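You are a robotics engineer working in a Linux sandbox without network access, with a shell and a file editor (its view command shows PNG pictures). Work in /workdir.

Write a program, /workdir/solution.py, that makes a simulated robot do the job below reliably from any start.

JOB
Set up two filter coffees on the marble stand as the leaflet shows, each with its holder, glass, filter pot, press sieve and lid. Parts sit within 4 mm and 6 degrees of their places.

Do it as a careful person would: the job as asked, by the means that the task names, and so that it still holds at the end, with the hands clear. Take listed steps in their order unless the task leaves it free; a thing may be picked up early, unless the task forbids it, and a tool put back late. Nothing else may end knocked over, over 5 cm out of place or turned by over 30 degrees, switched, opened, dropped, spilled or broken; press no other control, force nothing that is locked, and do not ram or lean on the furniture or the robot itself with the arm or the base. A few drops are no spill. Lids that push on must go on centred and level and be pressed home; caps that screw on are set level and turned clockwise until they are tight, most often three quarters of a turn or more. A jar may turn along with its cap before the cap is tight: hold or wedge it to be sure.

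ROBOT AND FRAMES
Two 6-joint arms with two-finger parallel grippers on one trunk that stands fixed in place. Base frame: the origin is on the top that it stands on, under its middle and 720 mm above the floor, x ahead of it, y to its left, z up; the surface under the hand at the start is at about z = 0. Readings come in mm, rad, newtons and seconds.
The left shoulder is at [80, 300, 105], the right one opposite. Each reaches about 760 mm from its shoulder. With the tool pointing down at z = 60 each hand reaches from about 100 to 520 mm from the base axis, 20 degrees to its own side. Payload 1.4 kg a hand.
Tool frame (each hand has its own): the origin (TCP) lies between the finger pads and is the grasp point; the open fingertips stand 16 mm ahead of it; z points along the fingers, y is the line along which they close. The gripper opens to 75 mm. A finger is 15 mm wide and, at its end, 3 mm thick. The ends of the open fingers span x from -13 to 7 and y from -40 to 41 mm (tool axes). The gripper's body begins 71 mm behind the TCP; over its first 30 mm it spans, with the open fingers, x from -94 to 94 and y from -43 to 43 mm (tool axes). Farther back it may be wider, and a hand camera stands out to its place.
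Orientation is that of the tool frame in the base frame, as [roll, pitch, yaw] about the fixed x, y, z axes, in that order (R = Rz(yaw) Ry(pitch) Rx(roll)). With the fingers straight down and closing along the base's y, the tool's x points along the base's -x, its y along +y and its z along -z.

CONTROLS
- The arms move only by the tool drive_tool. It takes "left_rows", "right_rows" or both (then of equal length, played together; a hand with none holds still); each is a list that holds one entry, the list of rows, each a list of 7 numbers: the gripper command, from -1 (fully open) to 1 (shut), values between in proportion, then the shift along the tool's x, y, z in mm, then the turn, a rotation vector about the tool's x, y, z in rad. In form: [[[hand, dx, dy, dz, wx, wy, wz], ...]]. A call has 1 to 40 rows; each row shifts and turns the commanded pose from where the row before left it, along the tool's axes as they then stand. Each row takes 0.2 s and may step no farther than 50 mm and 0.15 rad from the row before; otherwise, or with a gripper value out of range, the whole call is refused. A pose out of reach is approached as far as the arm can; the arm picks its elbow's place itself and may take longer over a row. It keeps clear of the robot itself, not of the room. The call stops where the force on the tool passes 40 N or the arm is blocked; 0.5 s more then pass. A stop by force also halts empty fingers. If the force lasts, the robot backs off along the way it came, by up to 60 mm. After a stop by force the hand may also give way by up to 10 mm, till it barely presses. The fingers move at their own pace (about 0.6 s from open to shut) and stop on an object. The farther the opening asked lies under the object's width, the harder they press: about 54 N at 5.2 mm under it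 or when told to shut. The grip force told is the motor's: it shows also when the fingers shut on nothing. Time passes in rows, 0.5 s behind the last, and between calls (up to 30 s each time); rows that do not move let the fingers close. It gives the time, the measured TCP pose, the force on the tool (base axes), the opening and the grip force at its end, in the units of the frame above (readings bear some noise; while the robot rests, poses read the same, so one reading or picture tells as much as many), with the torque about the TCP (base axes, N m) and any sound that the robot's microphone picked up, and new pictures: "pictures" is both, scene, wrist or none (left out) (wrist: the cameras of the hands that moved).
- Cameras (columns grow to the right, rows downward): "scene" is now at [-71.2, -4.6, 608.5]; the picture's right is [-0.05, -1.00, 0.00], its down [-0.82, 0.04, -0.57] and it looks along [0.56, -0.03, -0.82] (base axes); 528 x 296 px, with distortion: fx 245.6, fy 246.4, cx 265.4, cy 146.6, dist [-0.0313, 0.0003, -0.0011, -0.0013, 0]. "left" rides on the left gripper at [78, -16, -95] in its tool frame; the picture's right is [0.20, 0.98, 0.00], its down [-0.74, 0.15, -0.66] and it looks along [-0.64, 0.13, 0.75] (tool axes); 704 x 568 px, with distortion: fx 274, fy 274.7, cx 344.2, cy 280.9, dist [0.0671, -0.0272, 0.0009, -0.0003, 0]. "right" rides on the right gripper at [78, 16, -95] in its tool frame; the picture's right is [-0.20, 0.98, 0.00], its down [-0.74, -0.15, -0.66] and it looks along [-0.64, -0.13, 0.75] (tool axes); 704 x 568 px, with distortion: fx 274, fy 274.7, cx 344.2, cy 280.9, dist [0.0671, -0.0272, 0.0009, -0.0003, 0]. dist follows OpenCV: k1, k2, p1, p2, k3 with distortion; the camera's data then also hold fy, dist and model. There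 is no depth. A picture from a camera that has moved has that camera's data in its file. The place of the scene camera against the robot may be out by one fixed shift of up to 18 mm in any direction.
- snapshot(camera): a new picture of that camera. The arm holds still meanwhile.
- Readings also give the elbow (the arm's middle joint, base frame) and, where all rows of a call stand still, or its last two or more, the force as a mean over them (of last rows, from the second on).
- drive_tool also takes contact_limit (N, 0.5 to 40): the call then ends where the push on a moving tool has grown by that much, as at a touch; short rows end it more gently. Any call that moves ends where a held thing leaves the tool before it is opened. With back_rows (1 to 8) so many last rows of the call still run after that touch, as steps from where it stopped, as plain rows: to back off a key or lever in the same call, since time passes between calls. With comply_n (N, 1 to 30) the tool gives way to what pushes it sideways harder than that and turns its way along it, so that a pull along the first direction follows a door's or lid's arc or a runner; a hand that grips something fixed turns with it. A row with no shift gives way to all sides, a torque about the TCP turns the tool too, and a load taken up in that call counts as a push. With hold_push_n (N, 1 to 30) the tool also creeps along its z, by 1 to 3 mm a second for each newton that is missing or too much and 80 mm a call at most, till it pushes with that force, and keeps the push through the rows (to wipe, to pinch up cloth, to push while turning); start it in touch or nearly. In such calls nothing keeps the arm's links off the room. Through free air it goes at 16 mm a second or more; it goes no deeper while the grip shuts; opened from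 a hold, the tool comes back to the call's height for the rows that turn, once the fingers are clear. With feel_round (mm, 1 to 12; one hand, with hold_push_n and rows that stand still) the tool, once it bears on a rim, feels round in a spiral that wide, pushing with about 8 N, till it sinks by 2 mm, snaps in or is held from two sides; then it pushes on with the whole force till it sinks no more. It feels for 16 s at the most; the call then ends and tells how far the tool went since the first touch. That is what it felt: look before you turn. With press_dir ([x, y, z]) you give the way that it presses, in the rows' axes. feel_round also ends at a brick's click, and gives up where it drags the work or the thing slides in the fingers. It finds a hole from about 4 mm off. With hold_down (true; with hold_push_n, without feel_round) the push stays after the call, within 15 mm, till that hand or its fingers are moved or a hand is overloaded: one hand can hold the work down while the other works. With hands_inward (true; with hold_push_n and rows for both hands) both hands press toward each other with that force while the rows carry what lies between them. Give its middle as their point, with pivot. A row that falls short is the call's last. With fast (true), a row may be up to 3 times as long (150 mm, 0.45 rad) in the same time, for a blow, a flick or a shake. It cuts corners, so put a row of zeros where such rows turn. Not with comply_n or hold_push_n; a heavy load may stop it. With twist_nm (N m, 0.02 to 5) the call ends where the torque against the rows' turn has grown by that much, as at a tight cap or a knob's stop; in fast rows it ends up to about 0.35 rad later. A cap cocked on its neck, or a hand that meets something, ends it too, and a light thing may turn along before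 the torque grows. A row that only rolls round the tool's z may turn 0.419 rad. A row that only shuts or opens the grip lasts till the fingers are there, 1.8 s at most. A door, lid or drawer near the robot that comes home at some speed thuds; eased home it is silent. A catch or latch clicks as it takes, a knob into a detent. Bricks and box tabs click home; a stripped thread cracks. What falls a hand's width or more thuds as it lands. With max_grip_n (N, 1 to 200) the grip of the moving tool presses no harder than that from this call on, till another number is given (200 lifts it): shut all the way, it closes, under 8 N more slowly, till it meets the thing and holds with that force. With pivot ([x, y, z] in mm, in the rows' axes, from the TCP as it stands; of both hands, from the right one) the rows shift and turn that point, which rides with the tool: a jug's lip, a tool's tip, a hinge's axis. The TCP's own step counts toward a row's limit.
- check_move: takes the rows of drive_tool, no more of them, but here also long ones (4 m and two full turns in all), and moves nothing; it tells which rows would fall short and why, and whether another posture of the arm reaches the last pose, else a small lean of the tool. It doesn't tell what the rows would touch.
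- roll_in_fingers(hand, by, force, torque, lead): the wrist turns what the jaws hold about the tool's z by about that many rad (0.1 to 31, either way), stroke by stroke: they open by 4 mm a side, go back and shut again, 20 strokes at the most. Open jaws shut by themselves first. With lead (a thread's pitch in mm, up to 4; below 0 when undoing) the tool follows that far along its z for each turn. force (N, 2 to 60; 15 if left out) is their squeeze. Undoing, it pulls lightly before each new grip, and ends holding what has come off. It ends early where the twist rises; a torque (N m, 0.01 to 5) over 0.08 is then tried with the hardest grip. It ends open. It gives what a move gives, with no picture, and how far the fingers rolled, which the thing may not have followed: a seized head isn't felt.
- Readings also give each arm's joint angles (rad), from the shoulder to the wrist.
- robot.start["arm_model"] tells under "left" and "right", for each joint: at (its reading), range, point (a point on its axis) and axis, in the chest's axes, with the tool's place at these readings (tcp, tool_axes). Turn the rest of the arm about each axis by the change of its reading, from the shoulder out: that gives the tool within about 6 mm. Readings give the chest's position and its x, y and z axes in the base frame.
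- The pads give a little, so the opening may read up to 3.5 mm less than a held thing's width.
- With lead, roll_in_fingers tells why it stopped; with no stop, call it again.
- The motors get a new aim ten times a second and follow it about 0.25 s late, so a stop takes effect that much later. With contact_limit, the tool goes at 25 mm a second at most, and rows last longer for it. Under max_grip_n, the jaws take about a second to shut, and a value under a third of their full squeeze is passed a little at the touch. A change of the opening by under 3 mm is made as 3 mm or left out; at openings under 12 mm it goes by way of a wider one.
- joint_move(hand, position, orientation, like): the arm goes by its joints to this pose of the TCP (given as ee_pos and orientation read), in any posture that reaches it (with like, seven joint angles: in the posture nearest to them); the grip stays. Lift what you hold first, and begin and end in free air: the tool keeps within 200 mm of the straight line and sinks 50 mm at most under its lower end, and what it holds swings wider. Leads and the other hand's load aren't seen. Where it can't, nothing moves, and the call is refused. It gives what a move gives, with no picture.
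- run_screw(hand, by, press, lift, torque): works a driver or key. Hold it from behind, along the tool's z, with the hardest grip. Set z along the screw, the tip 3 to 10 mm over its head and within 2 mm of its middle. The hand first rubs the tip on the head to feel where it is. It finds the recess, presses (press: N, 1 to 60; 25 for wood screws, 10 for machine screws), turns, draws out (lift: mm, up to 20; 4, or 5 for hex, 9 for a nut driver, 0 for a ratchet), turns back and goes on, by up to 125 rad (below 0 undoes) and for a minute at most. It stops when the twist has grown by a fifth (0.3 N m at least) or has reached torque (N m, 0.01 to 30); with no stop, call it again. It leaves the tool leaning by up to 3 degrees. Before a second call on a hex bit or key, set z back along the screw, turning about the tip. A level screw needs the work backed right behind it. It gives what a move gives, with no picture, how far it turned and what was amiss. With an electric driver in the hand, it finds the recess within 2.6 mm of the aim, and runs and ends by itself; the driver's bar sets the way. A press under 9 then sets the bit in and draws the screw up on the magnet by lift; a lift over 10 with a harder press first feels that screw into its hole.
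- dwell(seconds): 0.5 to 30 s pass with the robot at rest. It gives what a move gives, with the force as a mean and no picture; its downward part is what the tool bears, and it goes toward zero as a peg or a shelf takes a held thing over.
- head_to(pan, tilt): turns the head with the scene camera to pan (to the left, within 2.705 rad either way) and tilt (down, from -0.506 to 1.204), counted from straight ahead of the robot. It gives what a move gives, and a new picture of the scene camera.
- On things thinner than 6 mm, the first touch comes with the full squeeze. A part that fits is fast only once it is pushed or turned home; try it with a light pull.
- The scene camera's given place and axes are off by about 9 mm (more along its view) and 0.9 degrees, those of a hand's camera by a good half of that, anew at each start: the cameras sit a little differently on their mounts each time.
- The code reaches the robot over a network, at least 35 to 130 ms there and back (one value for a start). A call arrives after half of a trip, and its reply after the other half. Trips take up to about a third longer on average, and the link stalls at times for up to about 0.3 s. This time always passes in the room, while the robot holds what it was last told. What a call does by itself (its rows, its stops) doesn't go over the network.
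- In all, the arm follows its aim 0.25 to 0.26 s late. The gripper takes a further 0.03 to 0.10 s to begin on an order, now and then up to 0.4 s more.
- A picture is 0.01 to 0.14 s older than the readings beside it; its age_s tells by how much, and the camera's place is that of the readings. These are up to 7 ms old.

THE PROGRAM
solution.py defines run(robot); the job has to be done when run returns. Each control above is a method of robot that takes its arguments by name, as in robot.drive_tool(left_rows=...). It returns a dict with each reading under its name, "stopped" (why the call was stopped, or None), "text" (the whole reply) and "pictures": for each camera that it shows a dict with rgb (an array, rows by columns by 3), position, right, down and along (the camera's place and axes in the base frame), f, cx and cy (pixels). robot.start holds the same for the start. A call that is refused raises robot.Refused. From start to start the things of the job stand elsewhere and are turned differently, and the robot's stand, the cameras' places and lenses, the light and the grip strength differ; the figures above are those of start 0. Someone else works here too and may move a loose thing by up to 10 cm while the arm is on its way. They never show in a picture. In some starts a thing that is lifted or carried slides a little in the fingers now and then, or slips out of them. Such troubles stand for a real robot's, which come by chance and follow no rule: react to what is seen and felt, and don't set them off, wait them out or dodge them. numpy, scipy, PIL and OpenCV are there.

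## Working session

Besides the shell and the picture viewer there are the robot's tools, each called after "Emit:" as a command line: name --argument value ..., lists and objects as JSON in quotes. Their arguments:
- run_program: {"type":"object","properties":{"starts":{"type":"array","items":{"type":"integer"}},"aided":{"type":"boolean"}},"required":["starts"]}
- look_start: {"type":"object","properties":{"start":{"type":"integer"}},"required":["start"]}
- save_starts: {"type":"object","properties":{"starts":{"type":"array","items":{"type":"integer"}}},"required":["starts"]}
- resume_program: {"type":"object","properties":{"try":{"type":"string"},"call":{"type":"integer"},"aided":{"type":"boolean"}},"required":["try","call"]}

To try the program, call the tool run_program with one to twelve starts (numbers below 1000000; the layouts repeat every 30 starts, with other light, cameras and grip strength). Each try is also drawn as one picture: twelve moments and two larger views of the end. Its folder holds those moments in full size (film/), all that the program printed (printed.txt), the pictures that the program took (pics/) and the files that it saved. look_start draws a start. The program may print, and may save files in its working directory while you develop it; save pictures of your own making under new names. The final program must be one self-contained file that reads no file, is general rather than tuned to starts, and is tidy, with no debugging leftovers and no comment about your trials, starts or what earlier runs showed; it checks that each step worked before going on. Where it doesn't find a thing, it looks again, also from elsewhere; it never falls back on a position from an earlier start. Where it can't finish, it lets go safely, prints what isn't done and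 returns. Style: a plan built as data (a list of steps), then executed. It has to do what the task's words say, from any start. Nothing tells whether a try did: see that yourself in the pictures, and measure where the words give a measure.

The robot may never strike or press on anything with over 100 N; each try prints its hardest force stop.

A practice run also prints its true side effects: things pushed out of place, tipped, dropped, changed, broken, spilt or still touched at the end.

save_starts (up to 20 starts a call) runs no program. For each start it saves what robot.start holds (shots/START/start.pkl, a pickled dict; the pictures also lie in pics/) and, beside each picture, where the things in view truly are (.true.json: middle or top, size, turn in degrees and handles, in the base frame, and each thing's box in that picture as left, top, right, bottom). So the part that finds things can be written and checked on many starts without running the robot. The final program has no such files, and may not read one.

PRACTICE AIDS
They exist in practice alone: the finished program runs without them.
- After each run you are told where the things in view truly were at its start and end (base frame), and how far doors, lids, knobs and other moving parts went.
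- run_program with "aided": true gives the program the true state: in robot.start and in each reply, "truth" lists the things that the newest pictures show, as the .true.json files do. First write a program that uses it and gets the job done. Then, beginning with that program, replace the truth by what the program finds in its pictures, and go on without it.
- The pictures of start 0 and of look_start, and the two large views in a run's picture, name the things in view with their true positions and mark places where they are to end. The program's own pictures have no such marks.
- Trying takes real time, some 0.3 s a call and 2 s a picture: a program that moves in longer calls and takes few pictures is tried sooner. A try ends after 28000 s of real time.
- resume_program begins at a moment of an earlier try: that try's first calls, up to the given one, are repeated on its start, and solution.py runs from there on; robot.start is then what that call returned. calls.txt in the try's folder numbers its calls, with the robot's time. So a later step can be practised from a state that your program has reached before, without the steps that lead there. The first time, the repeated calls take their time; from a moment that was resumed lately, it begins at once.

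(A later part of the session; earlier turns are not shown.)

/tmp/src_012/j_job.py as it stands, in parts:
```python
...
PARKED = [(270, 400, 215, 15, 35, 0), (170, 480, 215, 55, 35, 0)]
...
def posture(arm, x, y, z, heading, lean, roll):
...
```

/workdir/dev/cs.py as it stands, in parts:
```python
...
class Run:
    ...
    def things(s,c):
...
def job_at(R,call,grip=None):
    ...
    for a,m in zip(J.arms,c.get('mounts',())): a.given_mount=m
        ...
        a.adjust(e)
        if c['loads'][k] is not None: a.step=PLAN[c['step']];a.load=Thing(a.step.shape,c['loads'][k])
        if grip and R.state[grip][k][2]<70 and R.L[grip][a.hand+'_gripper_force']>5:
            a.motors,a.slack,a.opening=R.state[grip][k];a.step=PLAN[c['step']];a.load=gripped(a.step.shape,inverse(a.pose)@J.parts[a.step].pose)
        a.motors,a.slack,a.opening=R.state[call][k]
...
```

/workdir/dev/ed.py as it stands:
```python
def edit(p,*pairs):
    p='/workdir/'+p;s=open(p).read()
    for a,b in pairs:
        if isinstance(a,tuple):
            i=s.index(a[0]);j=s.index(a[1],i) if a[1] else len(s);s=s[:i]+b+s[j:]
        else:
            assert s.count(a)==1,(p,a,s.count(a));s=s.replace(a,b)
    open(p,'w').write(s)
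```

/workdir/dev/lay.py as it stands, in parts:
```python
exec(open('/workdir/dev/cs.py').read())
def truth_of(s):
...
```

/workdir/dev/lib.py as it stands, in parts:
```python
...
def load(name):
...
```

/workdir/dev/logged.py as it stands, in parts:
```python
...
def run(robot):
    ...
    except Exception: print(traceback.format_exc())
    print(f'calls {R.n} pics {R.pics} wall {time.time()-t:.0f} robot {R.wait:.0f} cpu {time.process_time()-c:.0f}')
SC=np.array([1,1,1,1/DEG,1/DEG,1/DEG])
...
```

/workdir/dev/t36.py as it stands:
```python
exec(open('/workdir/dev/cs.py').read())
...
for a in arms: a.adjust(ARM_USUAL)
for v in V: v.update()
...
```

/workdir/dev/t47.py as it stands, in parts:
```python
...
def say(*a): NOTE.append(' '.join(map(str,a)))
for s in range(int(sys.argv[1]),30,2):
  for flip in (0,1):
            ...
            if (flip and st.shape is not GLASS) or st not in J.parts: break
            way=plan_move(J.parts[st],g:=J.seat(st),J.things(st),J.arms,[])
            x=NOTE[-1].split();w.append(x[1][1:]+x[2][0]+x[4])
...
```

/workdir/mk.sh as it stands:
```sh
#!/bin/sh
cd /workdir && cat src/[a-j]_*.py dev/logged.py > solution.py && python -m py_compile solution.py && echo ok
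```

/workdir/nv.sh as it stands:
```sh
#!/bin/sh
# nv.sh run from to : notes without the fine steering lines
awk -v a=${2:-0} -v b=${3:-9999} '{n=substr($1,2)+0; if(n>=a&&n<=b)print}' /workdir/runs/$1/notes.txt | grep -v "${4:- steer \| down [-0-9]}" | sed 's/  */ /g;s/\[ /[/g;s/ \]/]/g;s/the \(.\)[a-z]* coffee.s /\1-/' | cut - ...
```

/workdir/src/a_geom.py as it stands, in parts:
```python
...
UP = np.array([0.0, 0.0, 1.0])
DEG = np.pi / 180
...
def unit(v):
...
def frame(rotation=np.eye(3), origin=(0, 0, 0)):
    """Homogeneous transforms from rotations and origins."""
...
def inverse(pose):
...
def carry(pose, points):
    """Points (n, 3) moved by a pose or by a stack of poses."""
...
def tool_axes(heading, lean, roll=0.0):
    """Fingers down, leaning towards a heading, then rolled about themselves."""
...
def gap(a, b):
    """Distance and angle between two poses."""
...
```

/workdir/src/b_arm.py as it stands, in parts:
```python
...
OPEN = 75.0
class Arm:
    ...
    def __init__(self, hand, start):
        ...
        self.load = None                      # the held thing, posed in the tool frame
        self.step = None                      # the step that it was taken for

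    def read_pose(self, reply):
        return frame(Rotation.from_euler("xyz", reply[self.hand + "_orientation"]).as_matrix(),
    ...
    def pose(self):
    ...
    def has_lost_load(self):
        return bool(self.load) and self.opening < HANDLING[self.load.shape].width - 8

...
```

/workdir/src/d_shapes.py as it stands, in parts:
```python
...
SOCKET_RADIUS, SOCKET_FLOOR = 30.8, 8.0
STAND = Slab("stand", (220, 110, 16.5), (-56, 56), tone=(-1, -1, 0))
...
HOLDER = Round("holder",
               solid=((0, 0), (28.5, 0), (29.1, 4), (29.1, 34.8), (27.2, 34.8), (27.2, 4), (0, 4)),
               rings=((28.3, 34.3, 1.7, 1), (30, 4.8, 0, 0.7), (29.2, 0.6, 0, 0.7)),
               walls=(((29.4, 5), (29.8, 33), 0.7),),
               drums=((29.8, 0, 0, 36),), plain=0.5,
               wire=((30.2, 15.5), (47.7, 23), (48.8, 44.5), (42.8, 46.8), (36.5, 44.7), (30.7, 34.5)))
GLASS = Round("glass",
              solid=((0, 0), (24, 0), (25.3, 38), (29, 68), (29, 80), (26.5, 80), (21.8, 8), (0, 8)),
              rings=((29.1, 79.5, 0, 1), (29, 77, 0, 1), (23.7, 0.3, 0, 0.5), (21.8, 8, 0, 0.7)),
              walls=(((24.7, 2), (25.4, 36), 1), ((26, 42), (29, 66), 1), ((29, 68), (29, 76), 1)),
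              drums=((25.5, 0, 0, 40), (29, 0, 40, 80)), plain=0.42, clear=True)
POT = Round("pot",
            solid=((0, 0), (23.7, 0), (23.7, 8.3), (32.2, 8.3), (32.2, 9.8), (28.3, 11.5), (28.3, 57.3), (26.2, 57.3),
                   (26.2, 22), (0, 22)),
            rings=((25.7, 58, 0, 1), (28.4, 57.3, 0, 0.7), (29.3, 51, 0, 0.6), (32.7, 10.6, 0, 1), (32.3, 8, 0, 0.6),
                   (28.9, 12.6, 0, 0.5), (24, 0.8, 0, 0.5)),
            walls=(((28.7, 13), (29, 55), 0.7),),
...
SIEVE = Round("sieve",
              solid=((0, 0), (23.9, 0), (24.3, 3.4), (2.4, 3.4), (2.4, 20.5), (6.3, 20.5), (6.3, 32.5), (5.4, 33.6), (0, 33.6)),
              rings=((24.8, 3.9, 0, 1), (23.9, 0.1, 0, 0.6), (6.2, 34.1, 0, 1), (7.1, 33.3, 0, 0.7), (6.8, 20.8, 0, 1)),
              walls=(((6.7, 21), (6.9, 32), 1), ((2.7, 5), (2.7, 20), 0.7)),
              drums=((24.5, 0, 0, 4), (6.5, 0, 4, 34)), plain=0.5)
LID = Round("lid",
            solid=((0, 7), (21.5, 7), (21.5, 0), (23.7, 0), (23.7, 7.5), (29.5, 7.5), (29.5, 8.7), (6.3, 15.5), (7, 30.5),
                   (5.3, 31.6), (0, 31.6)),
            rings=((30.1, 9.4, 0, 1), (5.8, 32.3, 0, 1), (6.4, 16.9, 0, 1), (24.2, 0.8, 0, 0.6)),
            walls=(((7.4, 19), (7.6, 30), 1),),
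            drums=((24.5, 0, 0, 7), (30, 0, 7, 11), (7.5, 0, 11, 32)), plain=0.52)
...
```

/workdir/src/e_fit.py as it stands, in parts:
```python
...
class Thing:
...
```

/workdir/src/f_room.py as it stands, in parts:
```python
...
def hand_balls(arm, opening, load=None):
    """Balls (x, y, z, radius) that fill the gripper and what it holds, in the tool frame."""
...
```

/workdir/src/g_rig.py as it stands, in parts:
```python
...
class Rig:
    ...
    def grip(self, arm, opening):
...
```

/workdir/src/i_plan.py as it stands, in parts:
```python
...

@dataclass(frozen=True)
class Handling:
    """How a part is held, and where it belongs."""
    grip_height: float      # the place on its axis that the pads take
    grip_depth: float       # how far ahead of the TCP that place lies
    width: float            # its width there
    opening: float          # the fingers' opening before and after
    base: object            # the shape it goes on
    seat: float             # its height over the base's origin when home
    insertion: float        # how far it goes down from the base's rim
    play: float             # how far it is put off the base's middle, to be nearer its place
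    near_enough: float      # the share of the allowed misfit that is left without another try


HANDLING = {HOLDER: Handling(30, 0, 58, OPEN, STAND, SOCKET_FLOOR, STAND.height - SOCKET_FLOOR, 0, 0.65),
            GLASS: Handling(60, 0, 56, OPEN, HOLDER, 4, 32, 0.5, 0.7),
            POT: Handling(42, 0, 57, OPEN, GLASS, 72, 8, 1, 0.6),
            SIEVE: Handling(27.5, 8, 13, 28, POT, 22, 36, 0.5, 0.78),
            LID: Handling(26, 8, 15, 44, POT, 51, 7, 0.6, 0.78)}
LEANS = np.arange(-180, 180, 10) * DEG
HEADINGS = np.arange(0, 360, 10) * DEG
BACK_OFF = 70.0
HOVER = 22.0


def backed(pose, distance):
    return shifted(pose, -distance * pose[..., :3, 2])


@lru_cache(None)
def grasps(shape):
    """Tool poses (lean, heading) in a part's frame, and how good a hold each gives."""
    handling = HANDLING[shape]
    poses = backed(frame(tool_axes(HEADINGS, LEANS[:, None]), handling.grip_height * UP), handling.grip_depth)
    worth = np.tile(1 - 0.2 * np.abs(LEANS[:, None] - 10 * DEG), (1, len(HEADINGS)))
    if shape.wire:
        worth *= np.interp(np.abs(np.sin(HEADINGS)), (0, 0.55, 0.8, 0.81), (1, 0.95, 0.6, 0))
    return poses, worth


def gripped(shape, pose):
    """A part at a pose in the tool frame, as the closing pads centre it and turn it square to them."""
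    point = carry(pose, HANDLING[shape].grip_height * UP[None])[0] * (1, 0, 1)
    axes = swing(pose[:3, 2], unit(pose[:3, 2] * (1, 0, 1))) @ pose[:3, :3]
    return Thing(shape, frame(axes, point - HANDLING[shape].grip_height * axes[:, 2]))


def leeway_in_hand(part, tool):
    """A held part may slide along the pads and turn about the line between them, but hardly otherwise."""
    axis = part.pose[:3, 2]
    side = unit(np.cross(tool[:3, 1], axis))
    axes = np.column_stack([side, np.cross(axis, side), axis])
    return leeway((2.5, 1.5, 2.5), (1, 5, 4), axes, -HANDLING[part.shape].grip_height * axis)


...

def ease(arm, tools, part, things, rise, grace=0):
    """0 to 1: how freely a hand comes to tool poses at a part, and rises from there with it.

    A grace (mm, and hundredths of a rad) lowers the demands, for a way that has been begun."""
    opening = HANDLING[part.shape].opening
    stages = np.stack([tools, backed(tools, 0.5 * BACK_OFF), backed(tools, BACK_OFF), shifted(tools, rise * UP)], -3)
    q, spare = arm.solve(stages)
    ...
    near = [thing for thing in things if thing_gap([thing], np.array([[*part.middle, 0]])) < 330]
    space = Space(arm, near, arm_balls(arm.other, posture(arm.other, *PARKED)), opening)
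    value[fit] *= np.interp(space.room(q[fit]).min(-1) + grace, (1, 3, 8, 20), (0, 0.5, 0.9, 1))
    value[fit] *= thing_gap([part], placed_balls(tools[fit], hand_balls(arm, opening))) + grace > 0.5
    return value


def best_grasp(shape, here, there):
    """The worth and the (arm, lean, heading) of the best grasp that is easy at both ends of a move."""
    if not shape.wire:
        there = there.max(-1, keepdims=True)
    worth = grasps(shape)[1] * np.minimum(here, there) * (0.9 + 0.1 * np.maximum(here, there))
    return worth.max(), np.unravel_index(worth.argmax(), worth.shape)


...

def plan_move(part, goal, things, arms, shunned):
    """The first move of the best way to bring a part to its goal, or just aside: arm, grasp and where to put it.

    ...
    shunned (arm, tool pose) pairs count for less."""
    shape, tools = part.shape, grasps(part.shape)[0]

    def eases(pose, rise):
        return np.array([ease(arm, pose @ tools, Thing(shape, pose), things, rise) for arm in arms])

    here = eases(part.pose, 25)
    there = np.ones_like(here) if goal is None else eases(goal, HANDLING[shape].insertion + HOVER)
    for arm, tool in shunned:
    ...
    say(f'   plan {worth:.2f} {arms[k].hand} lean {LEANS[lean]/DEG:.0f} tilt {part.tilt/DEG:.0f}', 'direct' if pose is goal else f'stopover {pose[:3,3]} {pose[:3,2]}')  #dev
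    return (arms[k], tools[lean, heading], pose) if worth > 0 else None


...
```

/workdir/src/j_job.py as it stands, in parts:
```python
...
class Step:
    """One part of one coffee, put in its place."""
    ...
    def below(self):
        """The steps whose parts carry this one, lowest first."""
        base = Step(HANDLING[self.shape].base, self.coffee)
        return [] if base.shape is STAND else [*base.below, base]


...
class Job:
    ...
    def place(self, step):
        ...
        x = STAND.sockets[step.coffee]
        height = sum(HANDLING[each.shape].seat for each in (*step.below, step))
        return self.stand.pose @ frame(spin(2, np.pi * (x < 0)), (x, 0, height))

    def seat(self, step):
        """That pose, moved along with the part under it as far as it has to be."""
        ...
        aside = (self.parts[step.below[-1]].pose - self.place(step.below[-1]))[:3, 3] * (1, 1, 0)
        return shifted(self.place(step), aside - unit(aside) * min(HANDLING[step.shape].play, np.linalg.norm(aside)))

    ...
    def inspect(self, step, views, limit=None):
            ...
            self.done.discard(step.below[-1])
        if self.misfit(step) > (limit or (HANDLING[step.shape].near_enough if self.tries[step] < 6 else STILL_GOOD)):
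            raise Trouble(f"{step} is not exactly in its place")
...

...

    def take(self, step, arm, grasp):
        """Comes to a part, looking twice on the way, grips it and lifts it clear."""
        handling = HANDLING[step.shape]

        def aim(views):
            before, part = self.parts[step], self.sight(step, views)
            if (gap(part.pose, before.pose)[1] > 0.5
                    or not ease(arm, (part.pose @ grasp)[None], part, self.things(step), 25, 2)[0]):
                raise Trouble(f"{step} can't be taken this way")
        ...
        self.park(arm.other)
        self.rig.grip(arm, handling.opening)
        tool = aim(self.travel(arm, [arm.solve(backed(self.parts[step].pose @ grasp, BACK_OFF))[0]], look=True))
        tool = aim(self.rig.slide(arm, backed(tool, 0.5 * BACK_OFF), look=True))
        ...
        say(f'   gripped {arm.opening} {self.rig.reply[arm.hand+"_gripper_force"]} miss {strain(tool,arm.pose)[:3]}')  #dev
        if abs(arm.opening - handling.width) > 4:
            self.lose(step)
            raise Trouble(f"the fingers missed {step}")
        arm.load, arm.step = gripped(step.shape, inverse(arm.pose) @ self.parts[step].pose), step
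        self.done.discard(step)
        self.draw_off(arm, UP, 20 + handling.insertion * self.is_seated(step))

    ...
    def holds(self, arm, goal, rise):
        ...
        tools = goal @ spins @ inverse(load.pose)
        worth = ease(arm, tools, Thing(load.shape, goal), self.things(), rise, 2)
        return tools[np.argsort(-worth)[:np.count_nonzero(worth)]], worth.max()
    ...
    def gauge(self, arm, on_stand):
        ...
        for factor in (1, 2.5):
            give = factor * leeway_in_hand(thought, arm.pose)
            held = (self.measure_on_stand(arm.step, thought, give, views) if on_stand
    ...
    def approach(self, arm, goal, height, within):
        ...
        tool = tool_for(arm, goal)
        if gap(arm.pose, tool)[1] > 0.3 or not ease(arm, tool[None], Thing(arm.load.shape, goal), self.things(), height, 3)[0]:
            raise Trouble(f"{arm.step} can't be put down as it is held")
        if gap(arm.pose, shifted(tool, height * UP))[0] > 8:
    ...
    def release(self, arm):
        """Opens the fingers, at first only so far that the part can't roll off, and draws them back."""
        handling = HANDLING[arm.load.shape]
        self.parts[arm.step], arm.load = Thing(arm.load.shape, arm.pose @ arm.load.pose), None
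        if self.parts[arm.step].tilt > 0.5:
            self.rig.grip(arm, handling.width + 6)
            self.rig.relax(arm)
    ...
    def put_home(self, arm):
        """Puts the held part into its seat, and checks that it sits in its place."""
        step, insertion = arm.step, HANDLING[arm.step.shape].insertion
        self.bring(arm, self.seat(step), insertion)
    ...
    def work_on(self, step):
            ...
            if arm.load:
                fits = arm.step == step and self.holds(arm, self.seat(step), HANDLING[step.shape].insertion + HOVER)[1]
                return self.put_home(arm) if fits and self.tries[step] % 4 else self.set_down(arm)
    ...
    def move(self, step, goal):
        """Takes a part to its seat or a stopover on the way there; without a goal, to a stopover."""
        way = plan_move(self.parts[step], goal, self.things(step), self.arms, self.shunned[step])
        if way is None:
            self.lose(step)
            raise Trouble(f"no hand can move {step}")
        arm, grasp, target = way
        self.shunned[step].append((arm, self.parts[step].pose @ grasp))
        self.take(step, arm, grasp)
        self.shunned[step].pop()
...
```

```bash
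cd /workdir && grep -n "HANDLING\|handling" src/*.py | cut -c1-170 | wc -l && python - <<'E'
exec(open('dev/ed.py').read())
edit('src/b_arm.py',
("""        self.step = None                      # the step that it was taken for
""","""        self.step = None                      # the step that it was taken for
        self.hold = None                      # the way that it is held
"""),
("self.opening < HANDLING[self.load.shape].width - 8","self.opening < self.hold.width - 8"))
edit('src/i_plan.py',
(("@dataclass(frozen=True)\nclass Handling","LEANS ="),'''@dataclass(frozen=True)
class Hold:
    """A way to hold a part."""
    height: float           # the place on its axis that the pads take
    depth: float            # how far ahead of the TCP that place lies
    width: float            # its width there
    opening: float          # the fingers' opening before and after


USUAL_HOLD = {HOLDER: Hold(30, 0, 58, OPEN), GLASS: Hold(60, 0, 56, OPEN), POT: Hold(42, 0, 57, OPEN),
              SIEVE: Hold(27.5, 8, 13, 28), LID: Hold(26, 8, 15, 44)}
SLIM_HOLD = {HOLDER: Hold(30, 4, 58, 67), GLASS: Hold(28, 0, 50, 62), POT: Hold(48, 4, 57, 66),
             SIEVE: Hold(27.5, 11, 13, 23), LID: Hold(26, 11, 15, 26)}       # to get a part out of a tight spot


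@dataclass(frozen=True)
class Seat:
    """Where a part belongs."""
    base: object            # the shape it goes on
    height: float           # its height over the base's origin when home
    insertion: float        # how far it goes down from the base's rim
    play: float             # how far it is put off the base's middle, to be nearer its place
    near_enough: float      # the share of the allowed misfit that is left without another try


SEATS = {HOLDER: Seat(STAND, SOCKET_FLOOR, STAND.height - SOCKET_FLOOR, 0, 0.65),
         GLASS: Seat(HOLDER, 4, 32, 0.5, 0.7),
         POT: Seat(GLASS, 72, 8, 1, 0.6),
         SIEVE: Seat(POT, 22, 36, 0.5, 0.78),
         LID: Seat(POT, 51, 7, 0.6, 0.78)}
'''),
('''def grasps(shape):
    """Tool poses (lean, heading) in a part's frame, and how good a hold each gives."""
    handling = HANDLING[shape]
    poses = backed(frame(tool_axes(HEADINGS, LEANS[:, None]), handling.grip_height * UP), handling.grip_depth)
    worth = np.tile(1 - 0.2 * np.abs(LEANS[:, None] - 10 * DEG), (1, len(HEADINGS)))
    if shape.wire:
        worth *= np.interp(np.abs(np.sin(HEADINGS)), (0, 0.55, 0.8, 0.81), (1, 0.95, 0.6, 0))
    return poses, worth
''','''def grasps(hold):
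    """Tool poses (lean, heading) in a part's frame."""
    return backed(frame(tool_axes(HEADINGS, LEANS[:, None]), hold.height * UP), hold.depth)
'''),
("def gripped(shape, pose):","def gripped(shape, hold, pose):"),
("carry(pose, HANDLING[shape].grip_height * UP[None])","carry(pose, hold.height * UP[None])"),
("point - HANDLING[shape].grip_height * axes[:, 2]","point - hold.height * axes[:, 2]"),
('''def leeway_in_hand(part, tool):''','''def leeway_in_hand(arm):'''),
('''    axis = part.pose[:3, 2]
    side = unit(np.cross(tool[:3, 1], axis))''','''    axis = (arm.pose @ arm.load.pose)[:3, 2]
    side = unit(np.cross(arm.pose[:3, 1], axis))'''),
("-HANDLING[part.shape].grip_height * axis","-arm.hold.height * axis"),
("def ease(arm, tools, part, things, rise, grace=0):","def ease(arm, hold, tools, part, things, rise, grace=0):"),
("    opening = HANDLING[part.shape].opening\n",""),
("posture(arm.other, *PARKED)), opening)","posture(arm.other, *PARKED)), hold.opening)"),
("hand_balls(arm, opening))) + grace","hand_balls(arm, hold.opening))) + grace"),
('''    if not shape.wire:
        there = there.max(-1, keepdims=True)
    worth = grasps(shape)[1] * np.minimum(here, there) * (0.9 + 0.1 * np.maximum(here, there))
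''','''    worth = 1 - 0.2 * np.abs(LEANS[:, None] - 10 * DEG)
    if shape.wire:
        worth = worth * np.interp(np.abs(np.sin(HEADINGS)), (0, 0.55, 0.8, 0.81), (1, 0.95, 0.6, 0))
    else:
        there = there.max(-1, keepdims=True)
    worth = worth * np.minimum(here, there) * (0.9 + 0.1 * np.maximum(here, there))
'''),
("def plan_move(part, goal, things, arms, shunned):","def plan_move(part, hold, goal, things, arms, shunned):"),
("or just aside: arm, grasp and where to put it.","or just aside: arm, hold, grasp and end."),
("part.shape, grasps(part.shape)[0]","part.shape, grasps(hold)"),
("ease(arm, pose @ tools,","ease(arm, hold, pose @ tools,"),
("HANDLING[shape].insertion + HOVER","SEATS[shape].insertion + HOVER"),
("(arms[k], tools[lean, heading], pose)","(arms[k], hold, tools[lean, heading], pose)"),
)
edit('src/j_job.py',
("Step(HANDLING[self.shape].base","Step(SEATS[self.shape].base"),
("HANDLING[each.shape].seat","SEATS[each.shape].height"),
("HANDLING[step.shape].play","SEATS[step.shape].play"),
("HANDLING[step.shape].near_enough","SEATS[step.shape].near_enough"),
("def take(self, step, arm, grasp):","def take(self, step, arm, hold, grasp):"),
('''lifts it clear."""
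        handling = HANDLING[step.shape]

''','''lifts it clear."""
'''),
("not ease(arm, (part.pose @ grasp)[None]","not ease(arm, hold, (part.pose @ grasp)[None]"),
('''        self.rig.grip(arm, handling.opening)
        tool = aim(''','''        self.rig.grip(arm, hold.opening)
        tool = aim('''),
("abs(arm.opening - handling.width)","abs(arm.opening - hold.width)"),
("arm.load, arm.step = gripped(step.shape, inverse(arm.pose) @ self.parts[step].pose), step","arm.load, arm.step, arm.hold = gripped(step.shape, hold, inverse(arm.pose) @ self.parts[step].pose), step, hold"),
("20 + handling.insertion *","20 + SEATS[step.shape].insertion *"),
("worth = ease(arm, tools,","worth = ease(arm, arm.hold, tools,"),
("leeway_in_hand(thought, arm.pose)","leeway_in_hand(arm)"),
("""        if gap(arm.pose, tool)[1] > 0.3 or not ease(arm, tool[None], Thing(arm.load.shape, goal), self.things(), height, 3)[0]:
""","""        if (gap(arm.pose, tool)[1] > 0.3
                or not ease(arm, arm.hold, tool[None], Thing(arm.load.shape, goal), self.things(), height, 3)[0]):
"""),
("        handling = HANDLING[arm.load.shape]\n",""),
("handling.width + 6","arm.hold.width + 6"),
("self.rig.grip(arm, handling.opening)","self.rig.grip(arm, arm.hold.opening)"),
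("HANDLING[arm.step.shape].insertion","SEATS[arm.step.shape].insertion"),
("HANDLING[step.shape].insertion + HOVER","SEATS[step.shape].insertion + HOVER"),
("""        way = plan_move(self.parts[step], goal, self.things(step), self.arms, self.shunned[step])
""","""        part, setting = self.parts[step], (self.things(step), self.arms, self.shunned[step])
        way = (plan_move(part, USUAL_HOLD[step.shape], goal, *setting)
               or plan_move(part, SLIM_HOLD[step.shape], None, *setting))
"""),
("""        arm, grasp, target = way
        self.shunned[step].append((arm, self.parts[step].pose @ grasp))
        self.take(step, arm, grasp)""","""        arm, hold, grasp, target = way
        self.shunned[step].append((arm, part.pose @ grasp))
        self.take(step, arm, hold, grasp)"""),
)
edit('dev/t47.py',("way=plan_move(J.parts[st],g:=J.seat(st),J.things(st),J.arms,[])","way=plan_move(J.parts[st],USUAL_HOLD[st.shape],g:=J.seat(st),J.things(st),J.arms,[]) or plan_move(J.parts[st],SLIM_HOLD[st.shape],None,J.things(st),J.arms,[])"),
("for s in range(int(sys.argv[1]),30,2):","for s in map(int,sys.argv[1:]):"))
edit('dev/cs.py',("a.load=Thing(a.step.shape,c['loads'][k])","a.load=Thing(a.step.shape,c['loads'][k]);a.hold=USUAL_HOLD[a.step.shape]"),("a.load=gripped(a.step.shape,","a.hold=USUAL_HOLD[a.step.shape];a.load=gripped(a.step.shape,a.hold,"))
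E
grep -n "HANDLING\|handling" src/*.py; OMP_NUM_THREADS=1 python dev/t47.py 7 0
```

```text
22
7 0 .63l40 | .65l50 | .71l60 | .27r-50>.92r20 | .93l30 | .90r40 | .46l20 | .39r30 | .83r30 | .82l40 8s
7 1 .33l110>.66l60 | .24r130>.39r90>.69r50 22s
0 0 .44l30 | .65r10 | .92l20 | .92r20 | .93l30 | .93r30 | .43r20 | .46r20 | .82l40 | .82r30 3s
```

```bash
cd /workdir && ./mk.sh && python - <<'E'
s=open('dev/logged.py').read()
if 'maxrss' not in s:
    s=s.replace("cpu {time.process_time()-c:.0f}')","cpu {time.process_time()-c:.0f} mem {__import__(\"resource\").getrusage(0).ru_maxrss>>10}')")
    open('dev/logged.py','w').write(s)
E
./mk.sh; df -h /workdir | tail -1; du -sh runs
```

```text
ok
ok
/dev/vda        252G  4.0G   78G   5% /
2.4G	runs
```

Emit:
run_program --starts '[0,2,5,7,19,9,6,29]' --aided true

```text
start 0: the program ran to its end; ended at 354 s after 120 calls; force stops 0; side effects: none; picture: runs/014_start0/film.png
truly, at the start (base frame, mm): marble stand middle [279.0, -122.0, 9.0], turned 178.0 degrees; glass holder middle [224.0, 271.0, 31.0], turned -166.0 degrees; coffee glass middle [465.0, 162.0, 50.0], turned 37.0 degrees; filter pot middle [456.0, 29.0, 39.0], turned -168.0 degrees; press sieve middle [362.0, 135.0, 27.0], turned -90.0 degrees; filter lid middle [204.0, 27.0, 22.0], turned 31.0 degrees; glass holder middle [301.0, -488.0, 34.0], turned -20.0 degrees; coffee glass middle [433.0, -515.0, 50.0], turned -151.0 degrees; filter pot middle [448.0, -304.0, 35.0], turned 130.0 degrees; press sieve middle [409.0, -412.0, 27.0], turned -94.0 degrees; filter lid middle [246.0, -380.0, 26.0], turned -130.0 degrees; left filter coffee parts board middle [357.0, 135.0, 5.0], turned -90.0 degrees; right filter coffee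 parts board middle [355.0, -443.0, 5.0], turned -88.0 degrees
truly, at the end (base frame, mm): marble stand middle [279.0, -122.0, 9.0], turned 178.0 degrees; glass holder middle [212.0, -120.0, 32.0], turned 178.0 degrees; coffee glass middle [222.0, -120.0, 52.0], turned -24.0 degrees; filter pot middle [456.0, 29.0, 39.0], turned -168.0 degrees; press sieve middle [362.0, 135.0, 27.0], turned -90.0 degrees; filter lid middle [204.0, 27.0, 22.0], turned 31.0 degrees; glass holder middle [345.0, -123.0, 32.0], turned -1.0 degrees; coffee glass middle [433.0, -515.0, 50.0], turned -151.0 degrees; filter pot middle [448.0, -304.0, 35.0], turned 130.0 degrees; press sieve middle [409.0, -412.0, 27.0], turned -94.0 degrees; filter lid middle [246.0, -380.0, 26.0], turned -130.0 degrees; right filter coffee parts board middle [355.0, -443.0, 5.0], turned -88.0 degrees; left filter coffee parts board middle [357.0, 135.0, 5.0], turned -90.0 degrees
The right arm finds no free way.
A move was cut short: out of reach.
A move was cut short: out of reach.
The right arm finds no free way.
A move was cut short: out of reach.
The right arm finds no free way.
The right arm finds no free way.
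The right arm finds no free way.
The right arm finds no free way.
A move was cut short: out of reach.
The right arm finds no free way.
The right arm finds no free way.
A move was cut short: out of reach.
A move was cut short: out of reach.
A move was cut short: out of reach.
A move was cut short: out of reach.
A move was cut short: out of reach.
The right arm finds no free way.
The right arm finds no free way.
The right arm finds no free way.
A move was cut short: out of reach.
The right arm finds no free way.
The right arm finds no free way.
A move was cut short: out of reach.
A move was cut short: out of reach.
Not in place: the right coffee's glass, the left coffee's pot, the right coffee's pot, the left coffee's sieve, the right coffee's sieve, the left coffee's lid, the right coffee's lid.
calls 120 pics 68 wall 657 robot 383 cpu 110 mem 1221

start 2: the program ran to its end; ended at 959 s after 404 calls; force stops 0; side effects: none; picture: runs/014_start2/film.png
truly, at the start (base frame, mm): marble stand middle [329.0, 0.0, 9.0], turned -13.0 degrees; glass holder middle [215.0, 366.0, 34.0], turned 52.0 degrees; coffee glass middle [384.0, 441.0, 27.0], turned -25.0 degrees; filter pot middle [289.0, 152.0, 39.0], turned 18.0 degrees; press sieve middle [442.0, 304.0, 27.0], turned -144.0 degrees; filter lid middle [182.0, 257.0, 26.0], turned -57.0 degrees; glass holder middle [239.0, -360.0, 34.0], turned 66.0 degrees; coffee glass middle [417.0, -292.0, 50.0], turned 71.0 degrees; filter pot middle [342.0, -153.0, 39.0], turned -48.0 degrees; press sieve middle [337.0, -376.0, 23.0], turned 83.0 degrees; filter lid middle [182.0, -228.0, 26.0], turned 85.0 degrees; left filter coffee parts board middle [291.0, 265.0, 5.0], turned -106.0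 degrees; right filter coffee parts board middle [305.0, -240.0, 5.0], turned -93.0 degrees; filter coffee leaflet middle [572.0, 20.0, 133.0], turned -90.0 degrees
truly, at the end (base frame, mm): marble stand middle [329.0, 0.0, 9.0], turned -13.0 degrees; glass holder middle [265.0, 16.0, 32.0], turned 167.0 degrees; coffee glass middle [275.0, 13.0, 52.0], turned -127.0 degrees; filter pot middle [275.0, 12.0, 113.0], turned -55.0 degrees; filter lid middle [275.0, 13.0, 151.0], turned -129.0 degrees; glass holder middle [395.0, -15.0, 32.0], turned -13.0 degrees; coffee glass middle [386.0, -13.0, 52.0], turned 107.0 degrees; filter pot middle [386.0, -12.0, 113.0], turned -26.0 degrees; filter lid middle [386.0, -13.0, 151.0], turned -163.0 degrees; left filter coffee parts board middle [291.0, 265.0, 5.0], turned -106.0 degrees; right filter coffee parts board middle [305.0, -240.0, 5.0], turned -93.0 degrees
The left coffee's glass is not exactly in its place.
The right coffee's lid is not exactly in its place.
Both filter coffees are set up.
calls 404 pics 143 wall 1464 robot 1185 cpu 122 mem 1342

start 5: the program ran to its end; ended at 1716 s after 709 calls; force stops 0; side effects: none; picture: runs/014_start5/film.png
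truly, at the start (base frame, mm): marble stand middle [356.0, 89.0, 9.0], turned 157.0 degrees; glass holder middle [163.0, 414.0, 27.0], turned 162.0 degrees; coffee glass middle [548.0, 374.0, 27.0], turned -96.0 degrees; filter pot middle [434.0, 282.0, 39.0], turned -168.0 degrees; press sieve middle [333.0, 250.0, 27.0], turned 30.0 degrees; filter lid middle [251.0, 301.0, 26.0], turned 6.0 degrees; glass holder middle [289.0, -331.0, 31.0], turned 142.0 degrees; coffee glass middle [422.0, -391.0, 27.0], turned -165.0 degrees; filter pot middle [516.0, -241.0, 34.0], turned -82.0 degrees; press sieve middle [405.0, -217.0, 27.0], turned -19.0 degrees; filter lid middle [204.0, -175.0, 23.0], turned 99.0 degrees; right filter coffee parts board middle [357.0, -195.0, 5.0], turned -90.0 degrees; left filter coffee parts board middle [337.0, 333.0, 5.0], turned -92.0 degrees; filter coffee leaflet middle [618.0, 92.0, 133.0], turned -91.0 degrees
truly, at the end (base frame, mm): marble stand middle [356.0, 89.0, 9.0], turned 157.0 degrees; glass holder middle [417.0, 63.0, 32.0], turned -23.0 degrees; coffee glass middle [408.0, 67.0, 52.0], turned 177.0 degrees; filter pot middle [408.0, 67.0, 113.0], turned 59.0 degrees; filter lid middle [408.0, 66.0, 151.0], turned -41.0 degrees; glass holder middle [295.0, 115.0, 32.0], turned 157.0 degrees; coffee glass middle [305.0, 110.0, 52.0], turned 46.0 degrees; filter pot middle [304.0, 110.0, 113.0], turned -44.0 degrees; filter lid middle [305.0, 110.0, 151.0], turned -132.0 degrees; left filter coffee parts board middle [337.0, 332.0, 5.0], turned -92.0 degrees; right filter coffee parts board middle [357.0, -195.0, 5.0], turned -90.0 degrees
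The left coffee's glass can't be put down as it is held.
The right coffee's glass is not exactly in its place.
The left coffee's holder is not exactly in its place.
The left coffee's glass can't be put down as it is held.
The left coffee's pot is not where it was.
Both filter coffees are set up.
calls 709 pics 228 wall 2383 robot 2044 cpu 178 mem 1671

start 7: the program ran to its end; ended at 1018 s after 437 calls; force stops 0; side effects: none; picture: runs/014_start7/film.png
truly, at the start (base frame, mm): marble stand middle [331.0, 8.0, 9.0], turned 171.0 degrees; glass holder middle [210.0, 340.0, 34.0], turned 137.0 degrees; coffee glass middle [466.0, 464.0, 27.0], turned -175.0 degrees; filter pot middle [420.0, 180.0, 39.0], turned -1.0 degrees; press sieve middle [362.0, 271.0, 27.0], turned -87.0 degrees; filter lid middle [236.0, 199.0, 26.0], turned 31.0 degrees; glass holder middle [284.0, -322.0, 34.0], turned -86.0 degrees; coffee glass middle [564.0, -234.0, 27.0], turned 100.0 degrees; filter pot middle [417.0, -117.0, 35.0], turned 168.0 degrees; press sieve middle [360.0, -256.0, 27.0], turned -86.0 degrees; filter lid middle [235.0, -236.0, 26.0], turned -10.0 degrees; left filter coffee parts board middle [357.0, 271.0, 5.0], turned -87.0 degrees; right filter coffee parts board middle [355.0, -257.0, 5.0], turned -86.0 degrees; filter coffee leaflet middle [622.0, 20.0, 133.0], turned -90.0 degrees
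truly, at the end (base frame, mm): marble stand middle [331.0, 8.0, 9.0], turned 171.0 degrees; glass holder middle [268.0, 19.0, 32.0], turned 170.0 degrees; coffee glass middle [278.0, 16.0, 52.0], turned 102.0 degrees; filter pot middle [277.0, 16.0, 113.0], turned -71.0 degrees; filter lid middle [278.0, 17.0, 151.0], turned -35.0 degrees; glass holder middle [397.0, -2.0, 32.0], turned -10.0 degrees; coffee glass middle [386.0, -1.0, 52.0], turned 124.0 degrees; filter pot middle [386.0, 0.0, 113.0], turned 155.0 degrees; filter lid middle [387.0, -1.0, 151.0], turned 73.0 degrees; right filter coffee parts board middle [355.0, -257.0, 5.0], turned -86.0 degrees; left filter coffee parts board middle [357.0, 271.0, 5.0], turned -87.0 degrees
The left coffee's pot is not exactly in its place.
Both filter coffees are set up.
calls 437 pics 147 wall 1530 robot 1237 cpu 133 mem 1268

start 19: the program did not end by itself; ended at 102 s after 25 calls; force stops 0; side effects: none; picture: runs/014_start19/film.png
truly, at the start (base frame, mm): marble stand middle [348.0, -135.0, 9.0], turned 5.0 degrees; glass holder middle [135.0, 59.0, 27.0], turned 141.0 degrees; coffee glass middle [454.0, 222.0, 50.0], turned -164.0 degrees; filter pot middle [327.0, 71.0, 39.0], turned -25.0 degrees; press sieve middle [335.0, 249.0, 25.0], turned 155.0 degrees; filter lid middle [235.0, 64.0, 26.0], turned -95.0 degrees; glass holder middle [289.0, -501.0, 31.0], turned 14.0 degrees; coffee glass middle [397.0, -460.0, 50.0], turned -108.0 degrees; filter pot middle [463.0, -308.0, 39.0], turned 176.0 degrees; press sieve middle [347.0, -309.0, 27.0], turned 120.0 degrees; filter lid middle [241.0, -344.0, 26.0], turned 93.0 degrees; right filter coffee parts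 board middle [357.0, -367.0, 5.0], turned -89.0 degrees; left filter coffee parts board middle [316.0, 122.0, 5.0], turned -95.0 degrees; filter coffee leaflet middle [624.0, -149.0, 133.0], turned -91.0 degrees
truly, at the end (base frame, mm): marble stand middle [348.0, -135.0, 9.0], turned 5.0 degrees; glass holder middle [135.0, 59.0, 27.0], turned 141.0 degrees; coffee glass middle [454.0, 222.0, 50.0], turned -164.0 degrees; filter pot middle [327.0, 71.0, 39.0], turned -25.0 degrees; press sieve middle [335.0, 249.0, 25.0], turned 155.0 degrees; filter lid middle [235.0, 64.0, 26.0], turned -95.0 degrees; glass holder middle [289.0, -501.0, 31.0], turned 14.0 degrees; coffee glass middle [397.0, -460.0, 50.0], turned -108.0 degrees; filter pot middle [463.0, -308.0, 39.0], turned 176.0 degrees; press sieve middle [347.0, -309.0, 27.0], turned 120.0 degrees; filter lid middle [241.0, -344.0, 26.0], turned 93.0 degrees; right filter coffee parts board middle [357.0, -367.0, 5.0], turned -89.0 degrees; left filter coffee parts board middle [316.0, 122.0, 5.0], turned -95.0 degrees

start 9: the program ran to its end; ended at 788 s after 314 calls; force stops 0; side effects: none; picture: runs/014_start9/film.png
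truly, at the start (base frame, mm): marble stand middle [342.0, -130.0, 9.0], turned 30.0 degrees; glass holder middle [216.0, 158.0, 35.0], turned -27.0 degrees; coffee glass middle [461.0, 333.0, 27.0], turned 152.0 degrees; filter pot middle [449.0, 56.0, 39.0], turned -126.0 degrees; press sieve middle [362.0, 135.0, 27.0], turned -90.0 degrees; filter lid middle [199.0, 36.0, 22.0], turned 112.0 degrees; glass holder middle [172.0, -383.0, 24.0], turned 60.0 degrees; coffee glass middle [373.0, -527.0, 50.0], turned 98.0 degrees; filter pot middle [448.0, -418.0, 39.0], turned -64.0 degrees; press sieve middle [473.0, -513.0, 27.0], turned -127.0 degrees; filter lid middle [269.0, -342.0, 26.0], turned -93.0 degrees; left filter coffee parts board middle [357.0, 135.0, 5.0], turned -90.0 degrees; right filter coffee parts board middle [341.0, -411.0, 5.0], turned -93.0 degrees
truly, at the end (base frame, mm): marble stand middle [342.0, -130.0, 9.0], turned 30.0 degrees; glass holder middle [286.0, -164.0, 32.0], turned -148.0 degrees; coffee glass middle [295.0, -159.0, 52.0], turned -94.0 degrees; filter pot middle [295.0, -158.0, 113.0], turned -122.0 degrees; filter lid middle [296.0, -158.0, 151.0], turned 12.0 degrees; glass holder middle [398.0, -96.0, 32.0], turned 31.0 degrees; coffee glass middle [391.0, -101.0, 52.0], turned 93.0 degrees; filter pot middle [391.0, -101.0, 113.0], turned 0.0 degrees; filter lid middle [392.0, -101.0, 151.0], turned -14.0 degrees; right filter coffee parts board middle [341.0, -411.0, 5.0], turned -93.0 degrees; left filter coffee parts board middle [357.0, 135.0, 5.0], turned -90.0 degrees
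Both filter coffees are set up.
calls 314 pics 121 wall 1209 robot 942 cpu 107 mem 1276

start 6: the program did not end by itself; ended at 160 s after 36 calls; force stops 0; side effects: filtre holder0 is still touched; picture: runs/014_start6/film.png
truly, at the start (base frame, mm): marble stand middle [354.0, -98.0, 9.0], turned -29.0 degrees; glass holder middle [214.0, 185.0, 34.0], turned -138.0 degrees; coffee glass middle [408.0, 266.0, 50.0], turned 34.0 degrees; filter pot middle [476.0, 153.0, 39.0], turned 1.0 degrees; press sieve middle [353.0, 54.0, 27.0], turned -165.0 degrees; filter lid middle [265.0, 72.0, 26.0], turned -127.0 degrees; glass holder middle [284.0, -465.0, 35.0], turned 88.0 degrees; coffee glass middle [328.0, -314.0, 50.0], turned -71.0 degrees; filter pot middle [427.0, -335.0, 39.0], turned 138.0 degrees; press sieve middle [368.0, -433.0, 27.0], turned 155.0 degrees; filter lid middle [195.0, -242.0, 21.0], turned -90.0 degrees; right filter coffee parts board middle [357.0, -345.0, 5.0], turned -90.0 degrees; left filter coffee parts board middle [358.0, 169.0, 5.0], turned -85.0 degrees; filter coffee leaflet middle [622.0, -80.0, 133.0], turned -90.0 degrees
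truly, at the end (base frame, mm): marble stand middle [354.0, -98.0, 9.0], turned -29.0 degrees; glass holder middle [289.0, -64.0, 62.0], turned 151.0 degrees; coffee glass middle [408.0, 266.0, 50.0], turned 34.0 degrees; filter pot middle [476.0, 153.0, 39.0], turned 1.0 degrees; press sieve middle [353.0, 54.0, 27.0], turned -165.0 degrees; filter lid middle [265.0, 72.0, 26.0], turned -127.0 degrees; glass holder middle [284.0, -465.0, 35.0], turned 88.0 degrees; coffee glass middle [328.0, -314.0, 50.0], turned -71.0 degrees; filter pot middle [427.0, -335.0, 39.0], turned 138.0 degrees; press sieve middle [368.0, -433.0, 27.0], turned 155.0 degrees; filter lid middle [195.0, -242.0, 21.0], turned -90.0 degrees; left filter coffee parts board middle [358.0, 169.0, 5.0], turned -85.0 degrees; right filter coffee parts board middle [357.0, -345.0, 5.0], turned -90.0 degrees; filter coffee leaflet middle [622.0, -80.0, 133.0], turned -90.0 degrees

start 29: the program ran to its end; ended at 1053 s after 429 calls; force stops 0; side effects: none; picture: runs/014_start29/film.png
truly, at the start (base frame, mm): marble stand middle [229.0, 56.0, 9.0], turned -151.0 degrees; glass holder middle [156.0, 373.0, 28.0], turned -107.0 degrees; coffee glass middle [532.0, 450.0, 27.0], turned -69.0 degrees; filter pot middle [374.0, 310.0, 39.0], turned 44.0 degrees; press sieve middle [350.0, 434.0, 27.0], turned -53.0 degrees; filter lid middle [215.0, 249.0, 26.0], turned 115.0 degrees; glass holder middle [282.0, -255.0, 34.0], turned -90.0 degrees; coffee glass middle [521.0, -391.0, 27.0], turned 26.0 degrees; filter pot middle [466.0, -120.0, 39.0], turned 158.0 degrees; press sieve middle [390.0, -267.0, 27.0], turned 28.0 degrees; filter lid middle [192.0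, -144.0, 17.0], turned -107.0 degrees; right filter coffee parts board middle [357.0, -195.0, 5.0], turned -90.0 degrees; left filter coffee parts board middle [329.0, 346.0, 5.0], turned -84.0 degrees; filter coffee leaflet middle [629.0, 90.0, 133.0], turned -90.0 degrees
truly, at the end (base frame, mm): marble stand middle [229.0, 56.0, 9.0], turned -151.0 degrees; glass holder middle [286.0, 88.0, 32.0], turned 29.0 degrees; coffee glass middle [278.0, 83.0, 52.0], turned 11.0 degrees; filter pot middle [278.0, 81.0, 113.0], turned 13.0 degrees; filter lid middle [279.0, 82.0, 151.0], turned 89.0 degrees; glass holder middle [171.0, 24.0, 32.0], turned -151.0 degrees; coffee glass middle [179.0, 30.0, 52.0], turned -157.0 degrees; filter pot middle [180.0, 31.0, 113.0], turned -114.0 degrees; filter lid middle [181.0, 29.0, 151.0], turned -37.0 degrees; left filter coffee parts board middle [329.0, 346.0, 5.0], turned -84.0 degrees; right filter coffee parts board middle [357.0, -195.0, 5.0], turned -90.0 degrees
A move was cut short: out of reach.
A move was cut short: out of reach.
A move was cut short: out of reach.
The left coffee's glass is not exactly in its place.
The right coffee's sieve is not where it was.
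Both filter coffees are set up.
calls 429 pics 155 wall 1529 robot 1229 cpu 139 mem 1431
```

```bash
cd /workdir; dmesg 2>/dev/null | grep -i "killed process" | tail -5; cat dev/t36.py; ./nv.sh 014_start0 0 200 | tail -70
```

```text
exec(open('/workdir/dev/cs.py').read())
import resource
rss('import');R=Run(sys.argv[1]);c0=R.C[0];V=R.views(c0,False);arms=R.arms;R.L=R.L[:1];rss('views')
for a in arms: a.adjust(ARM_USUAL)
for v in V: v.update()
P=calibrate(V,arms);rss('calibrate');S=find_slabs(V);rss('slabs');align(V,np.geomspace(4,0.9,10),S[1:],[LYING_FLAT]*3,P,arms);rss('align')
F=find_parts(V,list(PARTS)*2,AREA,S[1:],S[:2]);rss('parts')
[108] r-glass try 2
[108] plan 0.86 right lean 20 tilt 0 direct
[109] !! a move was cut short: out of reach
[109] r-glass try 3
[109] plan 0.75 right lean 30 tilt 0 direct
[110] !! a move was cut short: out of reach
[110] r-glass try 4
[110] plan 0.68 right lean 30 tilt 0 direct
[110] !! the right arm finds no free way
[110] r-glass try 5
[110] plan 0.56 right lean 50 tilt 0 direct
[111] !! a move was cut short: out of reach
[111] r-glass try 6
[111] plan 0.51 right lean 50 tilt 0 direct
[111] !! the right arm finds no free way
[111] r-glass try 7
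[111] plan 0.46 right lean 50 tilt 0 direct
[111] !! the right arm finds no free way
[111] r-glass try 8
[111] plan 0.36 right lean -20 tilt 0 direct
[111] !! the right arm finds no free way
[111] r-glass try 9
[111] plan 0.33 right lean -30 tilt 0 direct
[111] !! the right arm finds no free way
[111] r-glass try 10
[111] plan 0.29 right lean 50 tilt 0 direct
[112] !! a move was cut short: out of reach
[112] r-glass try 11
[112] plan 0.26 right lean 60 tilt 0 direct
[112] !! the right arm finds no free way
[112] r-glass try 12
[112] plan 0.22 right lean -50 tilt 0 direct
[112] !! the right arm finds no free way
[112] r-glass try 13
[112] plan 0.15 right lean 20 tilt 0 direct
[113] !! a move was cut short: out of reach
[113] r-glass try 14
[113] plan 0.14 right lean 20 tilt 0 direct
[114] !! a move was cut short: out of reach
[114] r-glass try 15
[114] plan 0.12 right lean 30 tilt 0 direct
[115] !! a move was cut short: out of reach
[115] r-glass try 16
[115] plan 0.11 right lean 30 tilt 0 direct
[116] !! a move was cut short: out of reach
[116] r-glass try 17
[116] plan 0.09 right lean 50 tilt 0 direct
[117] !! a move was cut short: out of reach
[117] r-glass try 18
[117] plan 0.08 right lean 50 tilt 0 direct
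[117] !! the right arm finds no free way
[117] r-glass try 19
[117] plan 0.07 right lean 50 tilt 0 direct
[117] !! the right arm finds no free way
[117] r-glass try 20
[117] plan 0.06 right lean -20 tilt 0 direct
[117] !! the right arm finds no free way
[117] r-glass try 21
[117] plan 0.05 right lean -30 tilt 0 direct
[118] !! a move was cut short: out of reach
[118] r-glass try 22
[118] plan 0.05 right lean 50 tilt 0 direct
[118] !! the right arm finds no free way
[118] r-glass try 23
[118] plan 0.04 right lean 60 tilt 0 direct
[118] !! the right arm finds no free way
[118] r-glass try 24
[118] plan 0.03 right lean -50 tilt 0 direct
[119] !! a move was cut short: out of reach
[120] !! a move was cut short: out of reach
```

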